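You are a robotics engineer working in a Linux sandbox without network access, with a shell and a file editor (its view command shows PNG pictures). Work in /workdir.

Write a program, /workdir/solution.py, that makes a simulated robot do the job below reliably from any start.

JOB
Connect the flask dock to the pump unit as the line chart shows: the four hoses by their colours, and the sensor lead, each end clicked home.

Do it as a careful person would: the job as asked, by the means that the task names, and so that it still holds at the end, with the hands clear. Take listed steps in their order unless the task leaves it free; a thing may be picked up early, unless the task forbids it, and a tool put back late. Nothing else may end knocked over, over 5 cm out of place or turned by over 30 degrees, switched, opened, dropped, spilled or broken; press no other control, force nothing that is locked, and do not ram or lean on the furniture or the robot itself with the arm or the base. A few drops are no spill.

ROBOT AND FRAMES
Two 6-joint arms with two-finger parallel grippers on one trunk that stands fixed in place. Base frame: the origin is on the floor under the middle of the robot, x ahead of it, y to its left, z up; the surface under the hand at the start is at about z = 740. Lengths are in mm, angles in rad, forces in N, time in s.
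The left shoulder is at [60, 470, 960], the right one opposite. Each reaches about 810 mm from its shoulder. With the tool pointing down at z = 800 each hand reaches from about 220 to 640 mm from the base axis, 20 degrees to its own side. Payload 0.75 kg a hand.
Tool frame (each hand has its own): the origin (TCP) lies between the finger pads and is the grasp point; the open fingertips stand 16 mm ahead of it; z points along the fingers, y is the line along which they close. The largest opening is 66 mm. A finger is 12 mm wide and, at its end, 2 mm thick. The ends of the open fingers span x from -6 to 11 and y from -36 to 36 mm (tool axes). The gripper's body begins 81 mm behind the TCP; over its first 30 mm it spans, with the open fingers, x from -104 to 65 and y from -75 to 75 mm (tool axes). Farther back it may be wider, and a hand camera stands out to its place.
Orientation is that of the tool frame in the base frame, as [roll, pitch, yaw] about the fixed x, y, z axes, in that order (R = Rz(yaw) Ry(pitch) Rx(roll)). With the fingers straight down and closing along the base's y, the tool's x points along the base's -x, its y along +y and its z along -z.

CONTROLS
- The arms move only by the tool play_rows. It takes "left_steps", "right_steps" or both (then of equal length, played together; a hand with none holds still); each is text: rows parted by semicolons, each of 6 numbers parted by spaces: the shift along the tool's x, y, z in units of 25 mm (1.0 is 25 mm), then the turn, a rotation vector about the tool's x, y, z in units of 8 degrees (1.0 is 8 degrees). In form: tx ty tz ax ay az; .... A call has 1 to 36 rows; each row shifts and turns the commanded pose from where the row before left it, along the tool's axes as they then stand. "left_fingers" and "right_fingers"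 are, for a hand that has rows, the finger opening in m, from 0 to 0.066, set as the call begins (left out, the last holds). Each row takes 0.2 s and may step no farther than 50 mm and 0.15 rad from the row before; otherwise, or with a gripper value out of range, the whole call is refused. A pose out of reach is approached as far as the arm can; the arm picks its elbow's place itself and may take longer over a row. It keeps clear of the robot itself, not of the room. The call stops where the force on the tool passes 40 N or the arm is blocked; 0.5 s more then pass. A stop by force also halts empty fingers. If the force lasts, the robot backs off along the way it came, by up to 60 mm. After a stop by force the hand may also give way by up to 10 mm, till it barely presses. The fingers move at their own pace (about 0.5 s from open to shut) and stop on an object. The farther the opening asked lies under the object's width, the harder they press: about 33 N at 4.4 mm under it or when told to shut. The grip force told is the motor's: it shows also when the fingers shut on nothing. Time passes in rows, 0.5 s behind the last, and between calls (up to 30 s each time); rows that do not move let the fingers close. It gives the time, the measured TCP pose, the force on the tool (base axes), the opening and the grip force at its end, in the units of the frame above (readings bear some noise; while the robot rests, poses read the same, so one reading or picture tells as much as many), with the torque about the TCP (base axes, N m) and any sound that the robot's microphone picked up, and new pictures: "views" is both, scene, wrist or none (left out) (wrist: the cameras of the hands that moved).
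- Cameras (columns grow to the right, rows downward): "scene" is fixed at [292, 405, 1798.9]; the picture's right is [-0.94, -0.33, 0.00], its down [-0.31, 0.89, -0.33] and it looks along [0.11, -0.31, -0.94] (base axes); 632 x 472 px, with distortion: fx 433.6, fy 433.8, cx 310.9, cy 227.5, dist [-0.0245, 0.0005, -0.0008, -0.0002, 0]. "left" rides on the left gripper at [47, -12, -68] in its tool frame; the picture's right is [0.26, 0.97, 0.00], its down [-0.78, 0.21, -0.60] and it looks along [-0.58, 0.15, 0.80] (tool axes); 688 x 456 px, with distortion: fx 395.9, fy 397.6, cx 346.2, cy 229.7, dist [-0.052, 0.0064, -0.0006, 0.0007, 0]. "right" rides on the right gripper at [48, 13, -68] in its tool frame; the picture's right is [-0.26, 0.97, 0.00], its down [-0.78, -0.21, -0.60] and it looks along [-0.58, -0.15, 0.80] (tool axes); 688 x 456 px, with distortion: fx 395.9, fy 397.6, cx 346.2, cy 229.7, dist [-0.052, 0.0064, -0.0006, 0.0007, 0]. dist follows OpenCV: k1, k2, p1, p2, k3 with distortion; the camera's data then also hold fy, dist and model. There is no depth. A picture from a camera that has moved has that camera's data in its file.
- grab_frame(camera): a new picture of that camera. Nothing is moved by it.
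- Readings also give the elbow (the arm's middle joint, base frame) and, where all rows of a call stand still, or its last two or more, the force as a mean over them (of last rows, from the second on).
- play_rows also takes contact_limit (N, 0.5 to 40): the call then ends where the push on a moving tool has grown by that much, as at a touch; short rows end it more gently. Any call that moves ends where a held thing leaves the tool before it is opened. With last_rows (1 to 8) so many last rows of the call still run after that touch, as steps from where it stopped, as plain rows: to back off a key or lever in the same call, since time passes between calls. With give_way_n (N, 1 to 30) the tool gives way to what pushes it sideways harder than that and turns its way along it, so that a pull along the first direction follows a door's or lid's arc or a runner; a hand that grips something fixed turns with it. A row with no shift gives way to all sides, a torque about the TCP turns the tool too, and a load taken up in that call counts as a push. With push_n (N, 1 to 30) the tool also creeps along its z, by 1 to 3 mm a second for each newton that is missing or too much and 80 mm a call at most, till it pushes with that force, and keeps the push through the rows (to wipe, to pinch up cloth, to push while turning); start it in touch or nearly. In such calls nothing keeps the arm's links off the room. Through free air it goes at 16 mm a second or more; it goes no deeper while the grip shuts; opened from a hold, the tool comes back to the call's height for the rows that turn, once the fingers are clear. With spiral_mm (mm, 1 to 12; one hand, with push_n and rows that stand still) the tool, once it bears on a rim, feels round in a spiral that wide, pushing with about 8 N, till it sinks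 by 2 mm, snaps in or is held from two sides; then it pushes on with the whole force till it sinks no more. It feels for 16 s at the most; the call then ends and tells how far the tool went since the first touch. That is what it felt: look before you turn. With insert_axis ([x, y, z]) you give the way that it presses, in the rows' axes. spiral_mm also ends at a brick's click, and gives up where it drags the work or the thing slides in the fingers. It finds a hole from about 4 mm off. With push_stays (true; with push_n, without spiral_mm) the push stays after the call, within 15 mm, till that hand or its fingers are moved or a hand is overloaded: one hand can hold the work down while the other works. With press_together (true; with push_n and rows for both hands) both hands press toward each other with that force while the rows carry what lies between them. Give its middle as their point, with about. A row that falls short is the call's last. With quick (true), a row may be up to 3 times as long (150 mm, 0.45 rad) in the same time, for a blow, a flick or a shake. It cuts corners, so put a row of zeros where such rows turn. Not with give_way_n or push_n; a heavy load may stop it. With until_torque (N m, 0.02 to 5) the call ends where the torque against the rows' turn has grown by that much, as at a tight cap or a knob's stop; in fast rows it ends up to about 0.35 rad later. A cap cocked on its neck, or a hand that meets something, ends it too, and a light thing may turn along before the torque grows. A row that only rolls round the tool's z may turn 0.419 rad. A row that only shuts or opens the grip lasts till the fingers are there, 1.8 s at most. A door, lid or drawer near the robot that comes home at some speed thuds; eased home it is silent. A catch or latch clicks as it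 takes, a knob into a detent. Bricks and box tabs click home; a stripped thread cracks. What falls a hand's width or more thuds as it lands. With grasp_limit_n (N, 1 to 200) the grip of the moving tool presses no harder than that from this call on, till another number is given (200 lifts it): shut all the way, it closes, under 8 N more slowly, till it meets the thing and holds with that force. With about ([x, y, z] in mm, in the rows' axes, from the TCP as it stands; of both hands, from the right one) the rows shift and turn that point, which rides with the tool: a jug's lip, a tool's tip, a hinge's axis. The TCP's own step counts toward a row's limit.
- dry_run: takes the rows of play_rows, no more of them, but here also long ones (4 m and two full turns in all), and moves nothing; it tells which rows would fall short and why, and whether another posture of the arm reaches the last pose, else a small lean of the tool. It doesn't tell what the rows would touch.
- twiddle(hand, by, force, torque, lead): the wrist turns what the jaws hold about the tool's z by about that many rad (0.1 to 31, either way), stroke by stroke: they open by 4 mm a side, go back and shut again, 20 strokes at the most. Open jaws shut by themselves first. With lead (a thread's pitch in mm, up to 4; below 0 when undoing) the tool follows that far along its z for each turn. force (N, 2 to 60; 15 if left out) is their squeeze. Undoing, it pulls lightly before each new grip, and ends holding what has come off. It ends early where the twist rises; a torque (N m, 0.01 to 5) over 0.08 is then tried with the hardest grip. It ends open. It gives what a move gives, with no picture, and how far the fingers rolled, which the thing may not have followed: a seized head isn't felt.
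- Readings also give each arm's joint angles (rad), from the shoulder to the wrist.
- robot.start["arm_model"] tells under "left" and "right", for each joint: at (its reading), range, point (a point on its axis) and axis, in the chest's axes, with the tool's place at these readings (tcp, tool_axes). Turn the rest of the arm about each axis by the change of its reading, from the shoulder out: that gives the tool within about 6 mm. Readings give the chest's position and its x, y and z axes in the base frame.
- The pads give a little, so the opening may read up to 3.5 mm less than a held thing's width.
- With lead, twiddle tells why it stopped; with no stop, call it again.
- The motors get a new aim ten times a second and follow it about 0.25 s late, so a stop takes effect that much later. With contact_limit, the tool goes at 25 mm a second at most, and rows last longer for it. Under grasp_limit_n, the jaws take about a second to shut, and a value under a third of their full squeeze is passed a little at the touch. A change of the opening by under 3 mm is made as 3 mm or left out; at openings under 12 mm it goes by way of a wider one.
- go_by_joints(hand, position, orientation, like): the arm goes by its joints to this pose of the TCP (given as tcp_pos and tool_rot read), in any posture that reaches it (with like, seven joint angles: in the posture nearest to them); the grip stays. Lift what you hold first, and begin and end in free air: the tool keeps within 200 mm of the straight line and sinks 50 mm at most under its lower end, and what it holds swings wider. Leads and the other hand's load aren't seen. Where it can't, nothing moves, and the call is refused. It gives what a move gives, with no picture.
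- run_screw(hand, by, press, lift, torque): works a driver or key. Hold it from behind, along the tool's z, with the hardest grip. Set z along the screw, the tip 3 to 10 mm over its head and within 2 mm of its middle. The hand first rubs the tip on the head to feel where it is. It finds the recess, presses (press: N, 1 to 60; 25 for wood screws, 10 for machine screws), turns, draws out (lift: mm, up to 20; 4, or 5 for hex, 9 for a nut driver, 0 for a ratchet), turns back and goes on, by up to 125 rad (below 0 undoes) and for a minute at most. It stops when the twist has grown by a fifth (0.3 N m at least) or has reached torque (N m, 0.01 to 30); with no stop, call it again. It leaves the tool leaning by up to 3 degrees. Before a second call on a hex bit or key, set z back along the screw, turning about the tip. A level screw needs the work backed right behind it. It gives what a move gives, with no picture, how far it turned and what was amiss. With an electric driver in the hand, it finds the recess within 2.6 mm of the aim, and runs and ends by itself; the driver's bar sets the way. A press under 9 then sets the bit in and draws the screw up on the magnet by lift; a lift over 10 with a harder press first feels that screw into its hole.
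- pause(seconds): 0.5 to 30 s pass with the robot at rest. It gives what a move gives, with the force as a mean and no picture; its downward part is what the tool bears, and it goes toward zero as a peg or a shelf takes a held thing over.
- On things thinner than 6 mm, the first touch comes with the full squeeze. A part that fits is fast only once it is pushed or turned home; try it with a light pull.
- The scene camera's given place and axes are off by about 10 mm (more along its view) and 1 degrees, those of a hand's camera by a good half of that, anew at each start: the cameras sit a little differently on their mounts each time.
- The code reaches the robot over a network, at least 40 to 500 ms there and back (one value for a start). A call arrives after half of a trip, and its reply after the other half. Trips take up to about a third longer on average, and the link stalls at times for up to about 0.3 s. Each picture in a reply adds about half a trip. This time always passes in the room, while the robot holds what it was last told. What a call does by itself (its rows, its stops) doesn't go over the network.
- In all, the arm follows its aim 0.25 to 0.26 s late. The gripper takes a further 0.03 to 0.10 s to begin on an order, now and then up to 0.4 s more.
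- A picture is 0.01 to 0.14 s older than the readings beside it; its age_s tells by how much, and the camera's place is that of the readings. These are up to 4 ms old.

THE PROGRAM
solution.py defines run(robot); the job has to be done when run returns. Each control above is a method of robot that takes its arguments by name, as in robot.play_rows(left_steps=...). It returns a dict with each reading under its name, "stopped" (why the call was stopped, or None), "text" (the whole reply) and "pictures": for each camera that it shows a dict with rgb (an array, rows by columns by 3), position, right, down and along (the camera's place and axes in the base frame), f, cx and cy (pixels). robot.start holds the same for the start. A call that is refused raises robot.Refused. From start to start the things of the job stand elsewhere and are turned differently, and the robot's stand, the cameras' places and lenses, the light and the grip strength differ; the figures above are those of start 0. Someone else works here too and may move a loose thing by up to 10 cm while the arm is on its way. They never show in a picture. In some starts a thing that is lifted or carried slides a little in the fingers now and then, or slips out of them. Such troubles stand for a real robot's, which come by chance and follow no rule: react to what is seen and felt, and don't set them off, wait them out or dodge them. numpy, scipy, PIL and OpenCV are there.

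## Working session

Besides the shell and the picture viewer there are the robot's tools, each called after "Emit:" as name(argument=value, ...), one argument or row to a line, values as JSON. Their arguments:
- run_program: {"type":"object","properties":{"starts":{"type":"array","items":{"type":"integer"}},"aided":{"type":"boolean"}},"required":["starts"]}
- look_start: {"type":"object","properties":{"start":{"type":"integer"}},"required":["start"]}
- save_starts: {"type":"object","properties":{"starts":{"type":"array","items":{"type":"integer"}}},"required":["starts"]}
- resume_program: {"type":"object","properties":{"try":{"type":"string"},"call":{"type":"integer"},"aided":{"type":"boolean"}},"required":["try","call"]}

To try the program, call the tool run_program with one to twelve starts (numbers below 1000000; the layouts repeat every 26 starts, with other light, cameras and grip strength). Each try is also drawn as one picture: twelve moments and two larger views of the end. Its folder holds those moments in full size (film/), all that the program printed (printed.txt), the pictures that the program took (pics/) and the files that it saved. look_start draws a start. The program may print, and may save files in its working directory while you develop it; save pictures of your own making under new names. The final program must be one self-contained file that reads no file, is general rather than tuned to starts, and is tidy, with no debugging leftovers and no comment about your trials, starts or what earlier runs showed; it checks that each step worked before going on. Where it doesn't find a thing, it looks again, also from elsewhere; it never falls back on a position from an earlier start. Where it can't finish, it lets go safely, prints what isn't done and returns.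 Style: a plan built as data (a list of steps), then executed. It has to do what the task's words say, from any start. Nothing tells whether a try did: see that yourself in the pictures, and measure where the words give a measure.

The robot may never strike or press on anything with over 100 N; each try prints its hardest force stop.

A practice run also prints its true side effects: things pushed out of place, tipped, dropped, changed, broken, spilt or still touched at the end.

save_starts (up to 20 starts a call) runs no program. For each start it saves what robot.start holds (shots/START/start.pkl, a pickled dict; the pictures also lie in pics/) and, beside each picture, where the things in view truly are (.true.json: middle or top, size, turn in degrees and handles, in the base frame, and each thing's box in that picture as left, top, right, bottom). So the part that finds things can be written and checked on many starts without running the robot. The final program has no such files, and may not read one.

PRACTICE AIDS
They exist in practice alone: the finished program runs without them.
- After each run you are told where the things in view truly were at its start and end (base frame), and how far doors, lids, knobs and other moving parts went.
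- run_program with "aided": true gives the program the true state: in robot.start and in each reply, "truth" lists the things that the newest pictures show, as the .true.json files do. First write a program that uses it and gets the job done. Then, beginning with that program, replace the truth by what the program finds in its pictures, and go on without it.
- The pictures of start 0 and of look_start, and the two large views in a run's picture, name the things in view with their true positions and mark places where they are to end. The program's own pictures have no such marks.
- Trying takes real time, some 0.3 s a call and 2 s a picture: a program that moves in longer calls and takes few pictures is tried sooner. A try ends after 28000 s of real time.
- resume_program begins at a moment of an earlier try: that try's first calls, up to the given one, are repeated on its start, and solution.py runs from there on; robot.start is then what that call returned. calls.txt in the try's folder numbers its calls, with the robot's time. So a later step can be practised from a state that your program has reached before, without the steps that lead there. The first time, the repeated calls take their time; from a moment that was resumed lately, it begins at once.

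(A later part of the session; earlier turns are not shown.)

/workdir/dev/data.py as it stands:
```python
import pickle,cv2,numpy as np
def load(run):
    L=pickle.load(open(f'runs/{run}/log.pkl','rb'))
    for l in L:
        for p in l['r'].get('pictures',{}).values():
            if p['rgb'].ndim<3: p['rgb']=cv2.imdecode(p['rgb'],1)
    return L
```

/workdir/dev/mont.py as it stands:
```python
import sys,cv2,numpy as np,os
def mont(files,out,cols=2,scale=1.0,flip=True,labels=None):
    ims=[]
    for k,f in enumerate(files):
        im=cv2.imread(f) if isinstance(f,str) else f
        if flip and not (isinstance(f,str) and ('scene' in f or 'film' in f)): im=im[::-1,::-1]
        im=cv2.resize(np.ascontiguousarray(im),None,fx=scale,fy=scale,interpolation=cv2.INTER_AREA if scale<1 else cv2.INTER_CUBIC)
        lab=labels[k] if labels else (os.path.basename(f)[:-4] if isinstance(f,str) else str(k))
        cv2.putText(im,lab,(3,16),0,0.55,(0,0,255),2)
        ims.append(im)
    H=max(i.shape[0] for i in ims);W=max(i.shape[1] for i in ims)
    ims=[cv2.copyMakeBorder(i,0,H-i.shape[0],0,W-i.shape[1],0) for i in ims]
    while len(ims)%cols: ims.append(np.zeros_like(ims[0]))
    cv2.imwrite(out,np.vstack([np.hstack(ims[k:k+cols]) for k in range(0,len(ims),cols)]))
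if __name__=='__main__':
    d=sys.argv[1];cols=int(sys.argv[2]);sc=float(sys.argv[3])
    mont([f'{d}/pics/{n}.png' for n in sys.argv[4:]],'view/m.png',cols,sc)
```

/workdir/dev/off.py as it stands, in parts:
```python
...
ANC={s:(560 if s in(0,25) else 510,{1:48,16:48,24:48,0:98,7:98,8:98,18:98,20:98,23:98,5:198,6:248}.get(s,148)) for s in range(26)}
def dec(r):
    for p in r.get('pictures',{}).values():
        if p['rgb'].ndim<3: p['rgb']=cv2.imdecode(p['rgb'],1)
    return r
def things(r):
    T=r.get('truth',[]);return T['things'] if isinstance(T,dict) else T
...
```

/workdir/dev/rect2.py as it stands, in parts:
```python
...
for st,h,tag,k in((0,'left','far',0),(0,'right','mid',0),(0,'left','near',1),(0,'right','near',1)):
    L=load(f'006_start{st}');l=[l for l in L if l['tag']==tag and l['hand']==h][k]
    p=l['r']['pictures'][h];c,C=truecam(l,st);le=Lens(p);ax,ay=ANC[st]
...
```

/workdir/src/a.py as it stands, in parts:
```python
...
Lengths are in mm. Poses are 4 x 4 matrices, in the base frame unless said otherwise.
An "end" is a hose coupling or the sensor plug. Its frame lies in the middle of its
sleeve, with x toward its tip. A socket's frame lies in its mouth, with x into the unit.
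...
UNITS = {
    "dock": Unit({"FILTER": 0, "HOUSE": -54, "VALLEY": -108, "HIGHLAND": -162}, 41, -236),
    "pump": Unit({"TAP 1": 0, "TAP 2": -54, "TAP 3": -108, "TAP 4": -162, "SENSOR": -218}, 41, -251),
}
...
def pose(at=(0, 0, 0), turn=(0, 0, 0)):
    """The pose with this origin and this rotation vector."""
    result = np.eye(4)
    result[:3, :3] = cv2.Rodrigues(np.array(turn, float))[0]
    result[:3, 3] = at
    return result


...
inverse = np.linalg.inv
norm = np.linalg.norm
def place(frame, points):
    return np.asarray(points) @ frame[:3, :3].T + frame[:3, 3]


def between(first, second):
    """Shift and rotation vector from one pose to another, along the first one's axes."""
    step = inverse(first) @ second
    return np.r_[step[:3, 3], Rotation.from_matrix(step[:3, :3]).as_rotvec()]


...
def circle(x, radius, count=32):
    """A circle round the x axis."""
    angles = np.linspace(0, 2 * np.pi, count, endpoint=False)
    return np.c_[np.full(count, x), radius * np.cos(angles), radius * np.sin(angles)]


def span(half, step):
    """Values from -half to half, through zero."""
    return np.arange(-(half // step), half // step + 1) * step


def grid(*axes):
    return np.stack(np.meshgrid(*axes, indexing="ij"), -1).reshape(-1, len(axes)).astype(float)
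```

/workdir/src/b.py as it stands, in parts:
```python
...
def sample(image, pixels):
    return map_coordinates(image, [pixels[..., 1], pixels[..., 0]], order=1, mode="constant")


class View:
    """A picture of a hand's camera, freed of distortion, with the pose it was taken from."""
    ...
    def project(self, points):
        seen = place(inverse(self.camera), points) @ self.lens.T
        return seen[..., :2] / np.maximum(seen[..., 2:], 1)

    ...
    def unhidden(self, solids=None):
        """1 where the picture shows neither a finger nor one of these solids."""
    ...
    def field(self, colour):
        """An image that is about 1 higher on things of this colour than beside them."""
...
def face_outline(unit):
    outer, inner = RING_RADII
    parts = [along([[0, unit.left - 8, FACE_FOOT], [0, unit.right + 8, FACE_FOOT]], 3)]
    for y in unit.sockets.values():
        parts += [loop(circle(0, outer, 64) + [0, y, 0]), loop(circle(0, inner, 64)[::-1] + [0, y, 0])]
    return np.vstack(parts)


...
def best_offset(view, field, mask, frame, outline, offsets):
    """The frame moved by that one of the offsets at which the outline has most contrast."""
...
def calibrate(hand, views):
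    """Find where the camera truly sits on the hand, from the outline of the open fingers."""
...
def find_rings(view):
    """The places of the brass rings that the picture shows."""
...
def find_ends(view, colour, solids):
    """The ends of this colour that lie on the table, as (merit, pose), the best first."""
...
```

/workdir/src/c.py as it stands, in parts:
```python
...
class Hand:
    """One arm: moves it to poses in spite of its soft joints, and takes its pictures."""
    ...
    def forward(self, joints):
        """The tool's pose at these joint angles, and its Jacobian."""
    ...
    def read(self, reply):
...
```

```bash
cd /workdir; sed -i 's/"SENSOR": -218}/"SENSOR": -218.7}/' src/a.py; cat > dev/t6.py <<'EOF'
from off import *
from scipy.optimize import least_squares
import data
def box(lo,hi): return grid(*zip(lo,hi))
RY={'dock':209,'pump':-107};foot=[];res=[]
for st in range(8):
    L=data.load(f'006_start{st}');rob=types.SimpleNamespace(start=L[0]['r']);F,a=ANC[st]
    for n in('left','right'):
        h=Hand(rob,n);V=[]
        for l in L[1:]:
            if l['hand']==n and l['r']['pictures']:
                h.read(l['r']);v=View(h,l['r']['pictures'][n]);v.q=h.joints;v.tag=l['tag'];v.truth=things(l['r']);V.append(v)
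        calibrate(h,V[:4]);u='dock' if n=='left' else 'pump';U=UNITS[u];ys=a+RY[u]+np.array(list(U.sockets.values()));obs=[];ends=[]
        R=find_rings(V[3]);R=[r for r in R if np.abs(r[1]-ys).min()<26];d=pose(np.median([r-[0,ys[np.abs(r[1]-ys).argmin()]-ys[0],0] for r in R],0))
        for v in V[3:]:
            ol=face_outline(U);f=v.field('brass');m=v.unhidden();ring=ol[:,2]>-20
            fr=best_offset(v,f,m,d,ol[ring],grid(span(21,3),span(15,1.5),span(15,1.5)));fr,hits=fit(v,f,m,ol[ring],fr,[20,20,20,4,4,4]);d=fr
            if hits.mean()<.8: print('poor',st,n,v.tag,hits.mean());continue
            if v.tag=='near':
                f2,hh=fit(v,f,m,ol[~ring],fr,[.01,.01,5,.01,.01,.01]);foot.append((n=='left',between(fr,f2)[2],hh.mean()))
            for y in U.sockets.values():
                if sample(m,v.project(place(fr,circle(0,12)+[0,y,0]))).min()>.99:
                    obs.append((v,y,place(inverse(v.camera),place(fr,[0,y,0]))))
        for v in V[:3]:
            for c in('red','green','blue','yellow'):
                for m_,s,fr in find_ends(v,c,[box((F+14,a-360,740),(F+200,a+250,850))]):
                    if m_>1 and s>.9: ends.append((v,place(inverse(v.camera),fr[:3,3]+fr[:3,0]*2),np.array([t['centre'] for t in v.truth if t['name']=='hose coupling'])))
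        def cam(v,x): return h.forward(v.q+x[:6]/1e3)[0]@h.mount
        def errs(x):
            C={id(v):inverse(cam(v,x)) for v in V};out=[]
            for v,y,c in obs:
                s=place(C[id(v)],[F+x[6],ys[0]+y+x[7],785]);out.append(np.r_[s[:2]-c[:2]/c[2]*s[2],(s[2]-c[2])/3])
            return np.array(out)
        x=least_squares(lambda x:np.r_[errs(x).ravel(),x[:6]/[20,15,15,40,40,40]],np.zeros(8)).x
        def ee(x):
            o=[]
            for v,c,P in ends:
                C=cam(v,x);r=C[:3,:3]@c;p=C[:3,3]+r*(748.5-C[2,3])/r[2];o.append(norm((P-p)[:,:2],axis=1).min())
            return np.round(o).astype(int).tolist()
        print(st,n[0],len(obs),'%.1f'%np.abs(errs(x)).max(),np.round(x).astype(int),''.join(v.tag[0] for v,_,_ in ends),ee(x*0),ee(x))
foot=np.array(foot);print(foot[foot[:,0]==1,1],foot[foot[:,0]==0,1],foot[:,2].mean())
EOF
python dev/t6.py
```

```text
0 l 14 0.9 [-3 -2  2 15 -9 -2 -1  1] tts [7, 6, 4] [1, 1, 2]
0 r 14 1.2 [-2 -2  3 17 16 18 -6  5] tt [4, 4] [5, 6]
1 l 13 1.1 [-19  -8   6  50  25  25  -6   2] tttss [15, 14, 9, 12, 9] [7, 6, 8, 6, 6]
1 r 12 0.8 [ 11  -6  10 -22 -18  -9  -2   1] ts [7, 3] [2, 2]
2 l 14 1.3 [-18  -7   9  56  -5 -60  -3  -2] tss [25, 14, 13] [4, 3, 2]
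poor 2 right far 0.760655737704918
2 r 10 1.0 [  6   2  -6 -16   5  57  -2   3]  [] []
3 l 12 1.1 [ -3 -10  15  12  30  18 -11   0] ttts [10, 17, 14, 16] [11, 10, 12, 9]
poor 3 right far 0.7865853658536586
3 r 9 1.1 [  3   1  -6 -10  -6  37   1   2] t [8] [3]
4 l 14 1.4 [-12  -9  12  34 -10 -46  -3   1] ts [14, 8] [2, 2]
poor 4 right far 0.7543859649122807
poor 4 right mid 0.7282608695652174
4 r 4 1.0 [  6   2  -7 -34  11  -8   2  -7]  [] []
5 l 13 1.0 [-9 -9 11 27 -7 44 -3  0] ttss [14, 4, 19, 18] [3, 4, 4, 6]
poor 5 right far 0.7624309392265194
5 r 8 0.9 [  4   3  -6  29 -12  -9  -5  11] t [13] [5]
6 l 14 0.6 [-6 -5  9 20 -2 13 -4  1] ttssss [5, 9, 6, 10, 8, 8] [3, 4, 2, 3, 4, 4]
poor 6 right far 0.7772151898734178
6 r 8 0.8 [  4   0 -11  28 -20 -52  -3   9] t [20] [9]
7 l 14 1.3 [-13  -6   5  33 -16   7   1   1] tts [8, 5, 10] [2, 2, 3]
7 r 14 1.3 [ -4  -2   8  25   4 -23  -6   7] ttt [8, 8, 10] [6, 5, 6]
[-1.5 -1.7 -1.5 -1.1 -1.4 -1.4 -0.8 -0.8 -0.4 -0.3 -0.5 -0.5 -1.4 -1.4 -0.7 -0.5] [-1.6 -1.6 -1.6 -1.7 -1.6 -1.6 -0.9 -1.  -1.  -1.1 -1.  -1.  -1.5 -1.5 -1.2 -1.1] 0.9691569073917288
```

```bash
cd /workdir; ls; ls src dev; cat src/a.py
```

```text
dev
pics
runs
shots
solution.py
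src
start0
stats.py
view
dev:
base.py
base2.py
cam.py
collect.py
data.py
exp1.py
exp2.py
exp3.py
exp4.py
fing.py
kin.py
m018.pkl
mont.py
mounts.pkl
obs018.pkl
off.py
plot.py
rect.py
rect2.py
show.py
sysid.py
t1.py
t2.py
t3.py
t4.py
t5.py
t6.py
wrap.py
zoom.py

src:
a.py
b.py
c.py
"""Connect the flask dock to the pump unit: four hoses and the sensor lead.

Lengths are in mm. Poses are 4 x 4 matrices, in the base frame unless said otherwise.
An "end" is a hose coupling or the sensor plug. Its frame lies in the middle of its
sleeve, with x toward its tip. A socket's frame lies in its mouth, with x into the unit.
"""
from collections import namedtuple
from copy import copy
from itertools import product

import cv2
import numpy as np
from scipy.ndimage import map_coordinates, maximum_filter
from scipy.spatial.transform import Rotation

# --------------------------------------------------------------------------- the job

Step = namedtuple("Step", "colour unit socket")
PLAN = [
    Step("red", "dock", "HOUSE"),
    Step("green", "dock", "HIGHLAND"),
    Step("blue", "dock", "FILTER"),
    Step("yellow", "dock", "VALLEY"),
    Step("red", "pump", "TAP 1"),
    Step("green", "pump", "TAP 2"),
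    Step("blue", "pump", "TAP 3"),
    Step("yellow", "pump", "TAP 4"),
    Step("black", "pump", "SENSOR"),
]

# A unit's frame is that of its leftmost socket; sockets and side walls are given by their y.
Unit = namedtuple("Unit", "sockets left right")
UNITS = {
    "dock": Unit({"FILTER": 0, "HOUSE": -54, "VALLEY": -108, "HIGHLAND": -162}, 41, -236),
    "pump": Unit({"TAP 1": 0, "TAP 2": -54, "TAP 3": -108, "TAP 4": -162, "SENSOR": -218.7}, 41, -251),
}
TABLE_Z = 740
SOCKET_Z = 785
FACE_TOP, FACE_FOOT = 48, -41.5         # the edges of a unit's face, from its sockets
RING_RADII = 12.4, 6.5                  # the brass ring round a socket

# From the sleeve's middle, "tip" is the distance to the tip; "tail" is the cone behind it.
Shape = namedtuple("Shape", "radius tip tail")
COUPLING = Shape(8.5, 29, (5.0, 3.75))
PLUG = Shape(7.0, 23, (4.25, 2.75))
HALF_SLEEVE = 13


def shape_of(colour):
    return PLUG if colour == "black" else COUPLING


class Trouble(Exception):
    """A step went wrong in a way that a fresh look and another attempt may mend."""


# -------------------------------------------------------------------------- geometry

def pose(at=(0, 0, 0), turn=(0, 0, 0)):
    """The pose with this origin and this rotation vector."""
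    result = np.eye(4)
    result[:3, :3] = cv2.Rodrigues(np.array(turn, float))[0]
    result[:3, 3] = at
    return result


def shift(x=0.0, y=0.0, z=0.0):
    return pose((x, y, z))


def spin(x=0.0, y=0.0, z=0.0):
    """A turn in degrees."""
    return pose(turn=np.radians([x, y, z]))


inverse = np.linalg.inv
norm = np.linalg.norm


def place(frame, points):
    return np.asarray(points) @ frame[:3, :3].T + frame[:3, 3]


def between(first, second):
    """Shift and rotation vector from one pose to another, along the first one's axes."""
    step = inverse(first) @ second
    return np.r_[step[:3, 3], Rotation.from_matrix(step[:3, :3]).as_rotvec()]


def heading(frame):
    return np.degrees(np.arctan2(frame[1, 0], frame[0, 0]))


def leaning(lean, roll=0.0):
    """Tool axes with the fingers down and, by lean, ahead; all of it rolled about x."""
    return spin(x=roll) @ spin(y=180 - lean)


def circle(x, radius, count=32):
    """A circle round the x axis."""
    angles = np.linspace(0, 2 * np.pi, count, endpoint=False)
    return np.c_[np.full(count, x), radius * np.cos(angles), radius * np.sin(angles)]


def span(half, step):
    """Values from -half to half, through zero."""
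    return np.arange(-(half // step), half // step + 1) * step


def grid(*axes):
    return np.stack(np.meshgrid(*axes, indexing="ij"), -1).reshape(-1, len(axes)).astype(float)
```

```bash
cd /workdir; cat src/b.py
```

```text
# ---------------------------------------------------------------------------- seeing

def finger(opening, side):
    """Corners of one finger in the tool frame, by level from the tip back:
    front inner, back inner, back outer and front outer."""
    corners = np.array([
        [[-3.0, 0.0, 19.3], [6.8, 0.0, 19.3], [6.8, 2.2, 19.3], [-3.0, 2.2, 19.3]],
        [[-18.9, 4.4, -25], [15.8, 0.0, -25], [15.8, 21.3, -25], [-18.9, 21.3, -25]],
        [[-26.0, 6.0, -45], [20.0, 0.0, -45], [28.0, 28.0, -38], [-26.0, 28.0, -38]],
    ])
    return (corners + [0, opening / 2, 0]) * [1, side, 1]


def sample(image, pixels):
    return map_coordinates(image, [pixels[..., 1], pixels[..., 0]], order=1, mode="constant")


class View:
    """A picture of a hand's camera, freed of distortion, with the pose it was taken from."""

    def __init__(self, hand, picture):
        self.hand, self.tool, self.opening = hand, hand.tool, hand.opening
        self.lens = np.array([[picture["f"], 0, picture["cx"]], [0, picture["fy"], picture["cy"]], [0, 0, 1]])
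        self.rgb = cv2.undistort(picture["rgb"], self.lens, np.array(picture["dist"])).astype(np.float32)

    @property
    def camera(self):
        return self.tool @ self.hand.mount

    def project(self, points):
        seen = place(inverse(self.camera), points) @ self.lens.T
        return seen[..., :2] / np.maximum(seen[..., 2:], 1)

    def hull(self, points):
        return cv2.convexHull(np.round(self.project(points.reshape(-1, 3))).astype(np.int32))

    def unhidden(self, solids=None):
        """1 where the picture shows neither a finger nor one of these solids."""
        mask = np.ones(self.rgb.shape[:2], np.float32)
        if solids is None:
            fingers = [place(self.tool, finger(self.opening, side)) for side in (1, -1)]
            solids = [corners[level:level + 2] for corners in fingers for level in (0, 1)]
        for solid in solids:
            cv2.fillConvexPoly(mask, self.hull(solid), 0)
        return cv2.erode(mask, np.ones((5, 5), np.uint8), borderValue=0)

    def field(self, colour):
        """An image that is about 1 higher on things of this colour than beside them."""
        red, green, blue = cv2.split(cv2.GaussianBlur(self.rgb, (0, 0), 0.8))
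        if colour == "brass":
            return 1.5 * np.log(np.maximum(1.5 * red - 0.7 * blue, 0) + 15)
        if colour == "black":
            bright = np.log(np.maximum(np.maximum(red, green), blue) + 15)
            return np.float32(np.percentile(bright, 80)) - bright
        high, low = {
            "red": (red, 1.25 * np.maximum(green, blue)),
            "green": (green, np.maximum(red, blue)),
            "blue": (blue, 1.1 * np.maximum(red, green)),
            "yellow": (np.minimum(red, green), 1.5 * blue),
        }[colour]
        gain = 2 if colour == "yellow" else 4
        return np.clip(gain * (high - low) / (high + low + 25), 0, 1)


def along(corners, spacing=1.5):
    """Points and directions along a polyline."""
    corners = np.asarray(corners, float)
    legs = np.diff(corners, axis=0)
    lengths = norm(legs, axis=1)
    marks = np.r_[0, np.cumsum(lengths)]
    steps = np.arange(spacing / 2, marks[-1], spacing)
    leg = np.searchsorted(marks, steps) - 1
    directions = legs[leg] / lengths[leg, None]
    return np.c_[corners[leg] + directions * (steps - marks[leg])[:, None], directions]


def loop(corners):
    return along(np.vstack([corners, corners[:1]]))


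# An outline is a list of points with directions, in its thing's frame. Seen from the
# camera it runs clockwise round the side on which the field is high.

def finger_outline(opening):
    parts = []
    for side in (1, -1):
        tip, upper, _ = finger(opening, side)
        for edge in ([upper[0], tip[0], tip[1]], [tip[2], upper[2]]):
            parts.append(along(edge[::side]))
    return np.vstack(parts)


def face_outline(unit):
    outer, inner = RING_RADII
    parts = [along([[0, unit.left - 8, FACE_FOOT], [0, unit.right + 8, FACE_FOOT]], 3)]
    for y in unit.sockets.values():
        parts += [loop(circle(0, outer, 64) + [0, y, 0]), loop(circle(0, inner, 64)[::-1] + [0, y, 0])]
    return np.vstack(parts)


def end_outline(view, frame, shape):
    def silhouette(points):
        pixels = view.project(place(frame, points)).astype(np.float32)
        return loop(points[cv2.convexHull(pixels, returnPoints=False).ravel()]), cv2.convexHull(pixels)

    def outside(outline, hull):
        pixels = view.project(place(frame, outline[:, :3]))
        return outline[[cv2.pointPolygonTest(hull, tuple(pixel), True) < -1 for pixel in pixels]]

    rims = [(HALF_SLEEVE, shape.radius - 1), (HALF_SLEEVE - 1, shape.radius)]
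    sleeve, sleeve_hull = silhouette(np.vstack([circle(s * x, r, 48) for x, r in rims for s in (1, -1)]))
    tail, tail_hull = silhouette(np.vstack([circle(-HALF_SLEEVE, shape.tail[0]),
                                            circle(-HALF_SLEEVE - 12, shape.tail[1])]))
    if shape is not PLUG:
        return outside(sleeve, tail_hull)
    flanks = tail[np.abs(tail[:, 3]) > 0.8]
    return np.vstack([outside(sleeve, tail_hull), outside(flanks, sleeve_hull)])


def trace(view, frame, outline):
    """The outline's pixels and their outward normals."""
    pixels = view.project(place(frame, outline[:, :3]))
    tangents = view.project(place(frame, outline[:, :3] + 0.1 * outline[:, 3:])) - pixels
    return pixels, tangents[:, ::-1] * [1, -1] / (norm(tangents, axis=1, keepdims=True) + 1e-9)


def best_offset(view, field, mask, frame, outline, offsets):
    """The frame moved by that one of the offsets at which the outline has most contrast."""
    _, normals = trace(view, frame, outline)
    pixels = view.project(place(frame, outline[:, :3] + offsets[:, None]))
    smooth = cv2.GaussianBlur(field, (0, 0), 1.2)
    contrast = sample(smooth, pixels - 3 * normals) - sample(smooth, pixels + 3 * normals)
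    seen = np.minimum(sample(mask, pixels - 3 * normals), sample(mask, pixels + 3 * normals))
    return frame @ pose(offsets[(np.clip(contrast, -0.6, 0.6) * seen).sum(1).argmax()])


def find_edges(view, field, pixels, normals, reach):
    """How far along each normal the field drops, and how sharply."""
    steps = np.arange(-reach - 3, reach + 3.1, 0.5)
    lines = pixels[:, None] + steps[:, None] * normals[:, None]
    values = sample(field, lines)
    drops = (values[:, :-8] - values[:, 8:])[:, 2:-2]
    best = (drops * np.exp(-0.5 * (steps[6:-6] / reach) ** 2)).argmax(1)
    colours = np.stack([sample(view.rgb[..., channel], lines) for channel in range(3)], -1)
    slopes = norm(colours[:, 2:] - colours[:, :-2], axis=-1) ** 2
    rows, window = np.arange(len(pixels)), best[:, None] + 5 + np.arange(-4, 5)
    weights = slopes[rows[:, None], window] + 1e-6
    return (weights * steps[1:-1][window]).sum(1) / weights.sum(1), drops[rows, best]


def fit(view, field, mask, outline, guess, leeway, prior=None):
    """Fit a thing's pose to the edges in a picture, starting from the guess.

    leeway tells how far it may lie from the prior, in mm and degrees about its own axes.
    Returns the pose and, for each point of the outline that is in sight, whether it sits on an edge."""
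    prior = guess if prior is None else prior
    scale = np.r_[leeway[:3], np.radians(leeway[3:])]
    state = between(prior, guess) / scale

    def frame_at(values):
        return prior @ pose(*(values * scale).reshape(2, 3))

    for reach in (7, 5, 3, 2, 2):
        pixels, normals = trace(view, frame_at(state), outline)
        seen = sample(mask, pixels) > 0.99
        gaps, drops = find_edges(view, field, pixels, normals, reach)
        slopes = np.stack([((trace(view, frame_at(state + 0.01 * axis), outline)[0] - pixels) * normals).sum(1)
                           for axis in np.eye(6)], 1) / 0.01
        step, misfit = np.zeros(6), gaps
        for _ in range(5):
            weights = seen * np.clip(drops / 0.4 - 0.25, 0, 1) / (1 + (2.5 * misfit / reach) ** 2) ** 2
            step = np.linalg.solve(slopes.T * weights @ slopes + np.eye(6), slopes.T * weights @ gaps - state)
            misfit = gaps - slopes @ step
        state = state + step
    return frame_at(state), ((np.abs(misfit) < 1.5) & (drops > 0.2))[seen]


def calibrate(hand, views):
    """Find where the camera truly sits on the hand, from the outline of the open fingers."""
    view = copy(views[0])
    view.rgb = np.mean([each.rgb for each in views], axis=0)
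    field, mask, outline = view.field("black"), view.unhidden([]), finger_outline(view.opening)
    offsets = grid(span(20, 1.5), span(20, 1.5), span(33, 3)) @ hand.mount[:3, :3].T
    guess = best_offset(view, field, mask, view.tool, outline, offsets)
    tool, hits = fit(view, field, mask, outline, guess, [10, 10, 10, 0.5, 0.5, 0.5])
    if hits.mean() < 0.7:
        raise Trouble(f"the {hand.name} camera does not show its fingers clearly")
    hand.mount = inverse(tool) @ view.camera


def peaks(scores, least, apart):
    """Indices of the local maxima that reach this score, the best first."""
    found = np.argwhere((scores >= least) & (scores == maximum_filter(scores, apart)))
    return sorted(map(tuple, found), key=lambda index: -scores[index])


def find_rings(view):
    """The places of the brass rings that the picture shows."""
    field, mask, eye = view.field("brass"), view.unhidden(), view.camera[:3, 3]
    radii = np.hypot(*np.mgrid[-16:17, -16:17])
    ring = cv2.GaussianBlur(np.float32((radii < RING_RADII[0]) & (radii > RING_RADII[1])), (0, 0), 1)
    rings = []
    for x in eye[0] + np.arange(140, 380, 12):
        wall = grid([x], eye[1] + span(300, 1), SOCKET_Z + span(30, 1)).reshape(601, 61, 3)
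        pixels = view.project(wall)
        scores = cv2.matchTemplate(sample(field, pixels), ring, cv2.TM_CCOEFF_NORMED)
        scores *= cv2.erode(sample(mask, pixels), np.ones((21, 21)))[16:-16, 16:-16]
        for row, column in peaks(scores, 0.6, 15):
            ray = wall[row + 16, column + 16] - eye
            rings.append(eye + ray * (SOCKET_Z - eye[2]) / ray[2])
    return rings


def rows_of_rings(rings):
    """Merge the sightings of each ring and part the rings into rows, from left to right."""
    if not rings:
        return []
    rings = np.array(sorted(rings, key=lambda ring: -ring[1]))
    rings = rings[np.abs(rings[:, 0] - np.median(rings[:, 0])) < 30]
    groups = np.split(rings, np.flatnonzero(np.diff(rings[:, 1]) < -20) + 1)
    rings = np.array([np.median(group, axis=0) for group in groups])
    return np.split(rings, np.flatnonzero(np.diff(rings[:, 1]) < -130) + 1)


def fit_end(view, colour, guess, leeway, mask, offsets=None):
    """An end's pose near the guess, and the share of its outline that bears it out."""
    field, shape = view.field(colour), shape_of(colour)
    frame = guess
    if offsets is not None:
        frame = best_offset(view, field, mask, frame, end_outline(view, frame, shape), offsets)
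    for _ in range(2):
        outline = end_outline(view, frame, shape)
        frame, hits = fit(view, field, mask, outline, frame, leeway, guess)
    return frame, hits.sum() / len(outline)


def find_ends(view, colour, solids):
    """The ends of this colour that lie on the table, as (merit, pose), the best first."""
    shape, eye = shape_of(colour), view.camera[:3, 3]
    mask = view.unhidden() * view.unhidden(solids)
    shade = view.field(colour)
    if colour == "black":
        shade = np.clip(2 * shade - 1, 0, 1)
    table = grid(np.arange(160, 680, 2), eye[1] + span(400, 2), [TABLE_Z + shape.radius]).reshape(260, 401, 3)
    blobs = cv2.GaussianBlur(sample(shade * mask, view.project(table)), (0, 0), 2.5)

    inner, outer = shape.radius - 2.5, shape.radius + 4.5
    probes = [(1.0, grid(span(10, 5), [-inner, 0, inner], [0])),
              (0.5, grid([-28, -31, -34], [0], [-1])),
              (-0.7, grid([-22, -17, -8, 0, 8, 17, 22], [-outer, outer], [0])),
              (-0.5, grid([23, 27, 31], [-3, 0, 3], [0]))]
    trials = np.array([pose((x, y, 0), (0, 0, turn))
                       for x, y, turn in grid(span(6, 2), span(6, 2), np.radians(np.arange(0, 360, 10)))])
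    ends = []
    for index in peaks(blobs, 0.5, 13)[:12]:
        frames = pose(table[index]) @ trials
        merits = 0
        for weight, points in probes:
            pixels = view.project(points @ frames[:, :3, :3].transpose(0, 2, 1) + frames[:, None, :3, 3])
            merits = merits + weight * sample(shade, pixels).mean(1)
        if merits.max() > 0.7:
            frame, support = fit_end(view, colour, frames[merits.argmax()], [5, 5, 4, 0.01, 3, 8], mask)
            ends.append((merits.max(), support, frame))
    return sorted(ends, key=lambda end: -end[0])
```

```bash
cd /workdir; cat src/c.py; cat dev/wrap.py dev/collect.py dev/off.py dev/t6.py
```

```text
# ------------------------------------------------------------------------------ arms

class Hand:
    """One arm: moves it to poses in spite of its soft joints, and takes its pictures."""

    JOINTS = [0, 1, 3, 4, 5, 6]
    FRICTION = np.array([3.5, 22, 10, 3, 5, 5]) / 1000       # rad that a joint trails its aim
    STIFFNESS = np.array([155, 250, 370, 82, 184, 50]) * 1000  # N mm / rad

    def __init__(self, robot, name):
        self.robot, self.name = robot, name
        self.side = 1 if name == "left" else -1
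        model = robot.start["arm_model"][name]
        chest = np.array(robot.start["chest position"])
        self.zero = np.array(model["at"])[self.JOINTS]
        self.pivots = np.array(model["point"])[self.JOINTS] + chest
        self.axes = np.array(model["axis"])[self.JOINTS]
        self.axes /= norm(self.axes, axis=1, keepdims=True)
        self.zero_tool = pose(model["tcp"] + chest,
                              Rotation.from_matrix(np.transpose(model["tool_axes"])).as_rotvec())
        self.wrist = place(inverse(self.zero_tool), self.pivots[4])
        self.bias = np.zeros(6)
        self.read(robot.start)
        self.aim = self.tool
        picture = robot.start["pictures"][name]
        axes = np.transpose([picture["right"], picture["down"], picture["along"]])
        self.mount = inverse(self.tool) @ pose(picture["position"], Rotation.from_matrix(axes).as_rotvec())

    def forward(self, joints):
        """The tool's pose at these joint angles, and its Jacobian."""
        frame, axes, pivots = np.eye(4), [], []
        for axis, pivot, angle in zip(self.axes, self.pivots, joints - self.zero):
            axes.append(frame[:3, :3] @ axis)
            pivots.append(place(frame, pivot))
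            link = pose(turn=axis * angle)
            link[:3, 3] = pivot - link[:3, :3] @ pivot
            frame = frame @ link
        tool = frame @ self.zero_tool
        return tool, np.vstack([np.cross(axes, tool[:3, 3] - pivots).T, np.transpose(axes)])

    def solve(self, tool, joints):
        """The joint angles, near the given ones, that put the tool at this pose."""
        for _ in range(12):
            reached, jacobian = self.forward(joints)
            error = (between(reached, tool).reshape(2, 3) @ reached[:3, :3].T).ravel()
            if np.abs(error).max() < 1e-3:
                break
            joints = joints + np.clip(np.linalg.lstsq(jacobian, error, rcond=None)[0], -0.2, 0.2)
        return joints

    def stretch(self, tool):
        """The distance from shoulder to wrist with the tool at this pose."""
        return norm(place(tool, self.wrist) - self.pivots[1])

    def read(self, reply):
        own = {key[len(self.name) + 1:]: value for key, value in reply.items() if key.startswith(self.name)}
        self.tool = pose(own["tcp_pos"], Rotation.from_euler("xyz", own["tool_rot"]).as_rotvec())
        self.joints = self.solve(self.tool, np.array(own["joint angles"])[self.JOINTS])
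        self.opening = own["opening"]
        self.force = np.array(own["ft_force"])
        self.stopped = reply.get("stopped")
        self.heard = str(reply.get("heard", ""))

    def rows(self, aims):
        steps = [between(a, b) for a, b in zip([self.aim] + aims, aims)]
        units = np.repeat([25, np.radians(8)], 3)
        return {self.name + "_steps": "; ".join(" ".join(f"{v:.4f}" for v in step / units) for step in steps)}

    def play(self, aims, opening=None, **options):
        if opening is not None:
            options[self.name + "_fingers"] = opening / 1000
        self.read(self.robot.play_rows(**self.rows(aims), **options))
        self.aim = self.tool if self.stopped else aims[-1]

    def set_fingers(self, opening):
        self.play([self.aim] * 4, opening)

    def go(self, goal, opening=None, stride=30):
        """Move in a straight line, aiming each joint ahead by what its friction takes."""
        way = between(self.tool, goal)
        count = int(np.clip(np.ceil(max(norm(way[:3]) / stride, norm(way[3:]) / 0.09)), 1, 34))
        start = joints = self.joints
        lead = self.solve(self.aim, joints) - joints
        sense, aims = np.zeros(6), []
        for part in np.arange(1, count + 1) / count:
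            ahead = self.solve(self.tool @ pose(way[:3] * part, way[3:] * part), joints)
            moves = np.abs(ahead - joints) > 0.0007
            sense = np.where(moves, np.sign(ahead - joints), sense)
            lead = np.where(moves, sense * self.FRICTION - self.bias, lead)
            if not aims:
                aims.append(self.forward(joints + lead)[0])
            aims.append(self.forward(ahead + lead)[0])
            joints = ahead
        self.play(aims, opening)
        if not self.stopped and norm(self.tool[:3, 3] - goal[:3, 3]) < 5:
            slid = (self.joints - start) * sense > 0.004
            self.bias += 0.5 * slid * np.clip(self.joints - joints, -0.01, 0.01)

    def look(self):
        reply = self.robot.grab_frame(camera=self.name)
        return View(self, reply["pictures"][self.name])



# ---- development logging
import pickle as _pk, traceback as _tb, time as _tm
_LOG = []; _OUT = []
np.set_printoptions(precision=1, suppress=True, linewidth=220)
def say(*a): _OUT.append(' '.join(str(x) for x in a))
class _Proxy:
    def __init__(s, robot): s._r = robot; s.start = robot.start; s.Refused = robot.Refused; s.n = 0; s.truth = None
    def __getattr__(s, name):
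        f = getattr(s._r, name)
        def call(**kw):
            r = f(**kw); s.n += 1
            d = {k: v for k, v in r.items() if k != 'pictures' and k != 'text'}
            d['pictures'] = {k: dict(p, rgb=cv2.imencode('.png', p['rgb'])[1]) for k, p in r.get('pictures', {}).items()}
            if 'truth' in r: s.truth = r['truth']
            who = [x.name for x in _tb.extract_stack()[:-1] if x.name not in ('play', 'call', '<module>', 'run', '_run', 'wrapped', '<listcomp>')][-3:]
            _LOG.append(dict(n=s.n, call=name, kw=kw, r=d, who=who))
            h = 'left' if any(k.startswith('left') for k in kw) or 'left' in kw.values() else 'right'
            if name == 'dry_run': say(s.n, 'dry', h[0], r['text'][:150].replace('\n', ' '))
            elif name == 'grab_frame': say(s.n, 'PIC', h[0], '/'.join(who))
            else: say(s.n, '/'.join(who), h[0], 't%.0f' % r['clock'], np.array(r[h + '_tcp_pos']), 'F', np.round(r[h + '_ft_force']).astype(int), 'op', r[h + '_opening'], r.get('heard', ''), r['stopped'] or '', *[v for k, v in r.items() if 'first touch' in k])
            return r
        return call
_run = run
def run(robot):
    p = _Proxy(robot); globals()['_P'] = p
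    st = dict(robot.start); st['pictures'] = {k: dict(q, rgb=cv2.imencode('.png', q['rgb'])[1]) for k, q in st['pictures'].items()}
    _LOG.append(dict(n=0, call='start', kw={}, r=st, who=[]))
    try: _run(p)
    except BaseException:
        say(_tb.format_exc()); raise
    finally:
        _pk.dump(_LOG, open('log.pkl', 'wb')); open('out.txt', 'w').write('\n'.join(_OUT) + '\n')

def run(robot):
    hands=[Hand(robot,'left'),Hand(robot,'right')]
    park=lambda h:h.go(shift(300,h.side*400,1050)@leaning(-20))
    park(hands[1])
    for h,ys,us in ((hands[0],(70,230,390,550),(380,220,60)),(hands[1],(-390,-230,-70),(-20,-130,-240))):
        for y in ys: h.go(shift(300,y,1040)@leaning(-20));h.look()
        for y in us: h.go(shift(320,y,925)@leaning(-2));h.look()
        park(h)
import sys,pickle,cv2,numpy as np,types,glob
sys.path.insert(0,'dev')
from mont import mont
np.set_printoptions(precision=1,suppress=True,linewidth=200)
import os
S=types.ModuleType('S');exec(compile(''.join(open(f).read() for f in sorted(glob.glob('src/[a-z].py'))),'main','exec'),S.__dict__)
globals().update({k:v for k,v in S.__dict__.items() if not k.startswith('__')})
ANC={s:(560 if s in(0,25) else 510,{1:48,16:48,24:48,0:98,7:98,8:98,18:98,20:98,23:98,5:198,6:248}.get(s,148)) for s in range(26)}
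def dec(r):
    for p in r.get('pictures',{}).values():
        if p['rgb'].ndim<3: p['rgb']=cv2.imdecode(p['rgb'],1)
    return r
def things(r):
    T=r.get('truth',[]);return T['things'] if isinstance(T,dict) else T
def loadrun(run):
    L=pickle.load(open(f'runs/{run}/log.pkl','rb'))
    rob=types.SimpleNamespace(start=dec(L[0]['r']))
    H={n:Hand(rob,n) for n in('left','right')};V={}
    for l in L[1:]:
        if l['call']=='dry_run':continue
        r=l['r']
        for h in H.values():
            if h.name+'_tcp_pos' in r: h.read(r)
        for n,p in dec(r)['pictures'].items():
            if n in H: v=View(H[n],p);v.truth=things(r);v.n=l['n'];v.who=l['who'];V[l['n']]=v
    return L,H,V
def draw(v,items=(),mask=None,img=None,gamma=.75,sc=1):
    im=v.rgb[...,::-1] if img is None else np.dstack([img]*3)*255
    im=(255*(np.clip(im,0,255)/255)**gamma).astype(np.uint8)
    im=cv2.resize(im,None,fx=sc,fy=sc,interpolation=cv2.INTER_CUBIC)
    if mask is not None:
        cs,_=cv2.findContours((mask>.5).astype(np.uint8),cv2.RETR_LIST,cv2.CHAIN_APPROX_NONE);cv2.drawContours(im,[((c+.5)*sc).astype(np.int32) for c in cs],-1,(255,0,255),1)
    for fr,ol in items:
        px,n=trace(v,fr,ol)
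        for p,q in zip((px+.5)*sc-.5,n):
            if np.abs(p).max()<5000: cv2.line(im,tuple(np.round(p*16).astype(int)),tuple(np.round((p+q*2)*16).astype(int)),(255,255,0),1,cv2.LINE_AA,4)
    return np.ascontiguousarray(im[::-1,::-1])
def show(ims,cols,sc=1,labels=None): mont(ims,'view/m.png',cols,sc,flip=False,labels=labels)
RUNS=sorted(os.path.basename(p) for p in glob.glob('runs/018_*'))
from off import *
from scipy.optimize import least_squares
import data
def box(lo,hi): return grid(*zip(lo,hi))
RY={'dock':209,'pump':-107};foot=[];res=[]
for st in range(8):
    L=data.load(f'006_start{st}');rob=types.SimpleNamespace(start=L[0]['r']);F,a=ANC[st]
    for n in('left','right'):
        h=Hand(rob,n);V=[]
        for l in L[1:]:
            if l['hand']==n and l['r']['pictures']:
                h.read(l['r']);v=View(h,l['r']['pictures'][n]);v.q=h.joints;v.tag=l['tag'];v.truth=things(l['r']);V.append(v)
        calibrate(h,V[:4]);u='dock' if n=='left' else 'pump';U=UNITS[u];ys=a+RY[u]+np.array(list(U.sockets.values()));obs=[];ends=[]
        R=find_rings(V[3]);R=[r for r in R if np.abs(r[1]-ys).min()<26];d=pose(np.median([r-[0,ys[np.abs(r[1]-ys).argmin()]-ys[0],0] for r in R],0))
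        for v in V[3:]:
            ol=face_outline(U);f=v.field('brass');m=v.unhidden();ring=ol[:,2]>-20
            fr=best_offset(v,f,m,d,ol[ring],grid(span(21,3),span(15,1.5),span(15,1.5)));fr,hits=fit(v,f,m,ol[ring],fr,[20,20,20,4,4,4]);d=fr
            if hits.mean()<.8: print('poor',st,n,v.tag,hits.mean());continue
            if v.tag=='near':
                f2,hh=fit(v,f,m,ol[~ring],fr,[.01,.01,5,.01,.01,.01]);foot.append((n=='left',between(fr,f2)[2],hh.mean()))
            for y in U.sockets.values():
                if sample(m,v.project(place(fr,circle(0,12)+[0,y,0]))).min()>.99:
                    obs.append((v,y,place(inverse(v.camera),place(fr,[0,y,0]))))
        for v in V[:3]:
            for c in('red','green','blue','yellow'):
                for m_,s,fr in find_ends(v,c,[box((F+14,a-360,740),(F+200,a+250,850))]):
                    if m_>1 and s>.9: ends.append((v,place(inverse(v.camera),fr[:3,3]+fr[:3,0]*2),np.array([t['centre'] for t in v.truth if t['name']=='hose coupling'])))
        def cam(v,x): return h.forward(v.q+x[:6]/1e3)[0]@h.mount
        def errs(x):
            C={id(v):inverse(cam(v,x)) for v in V};out=[]
            for v,y,c in obs:
                s=place(C[id(v)],[F+x[6],ys[0]+y+x[7],785]);out.append(np.r_[s[:2]-c[:2]/c[2]*s[2],(s[2]-c[2])/3])
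            return np.array(out)
        x=least_squares(lambda x:np.r_[errs(x).ravel(),x[:6]/[20,15,15,40,40,40]],np.zeros(8)).x
        def ee(x):
            o=[]
            for v,c,P in ends:
                C=cam(v,x);r=C[:3,:3]@c;p=C[:3,3]+r*(748.5-C[2,3])/r[2];o.append(norm((P-p)[:,:2],axis=1).min())
            return np.round(o).astype(int).tolist()
        print(st,n[0],len(obs),'%.1f'%np.abs(errs(x)).max(),np.round(x).astype(int),''.join(v.tag[0] for v,_,_ in ends),ee(x*0),ee(x))
foot=np.array(foot);print(foot[foot[:,0]==1,1],foot[foot[:,0]==0,1],foot[:,2].mean())
```

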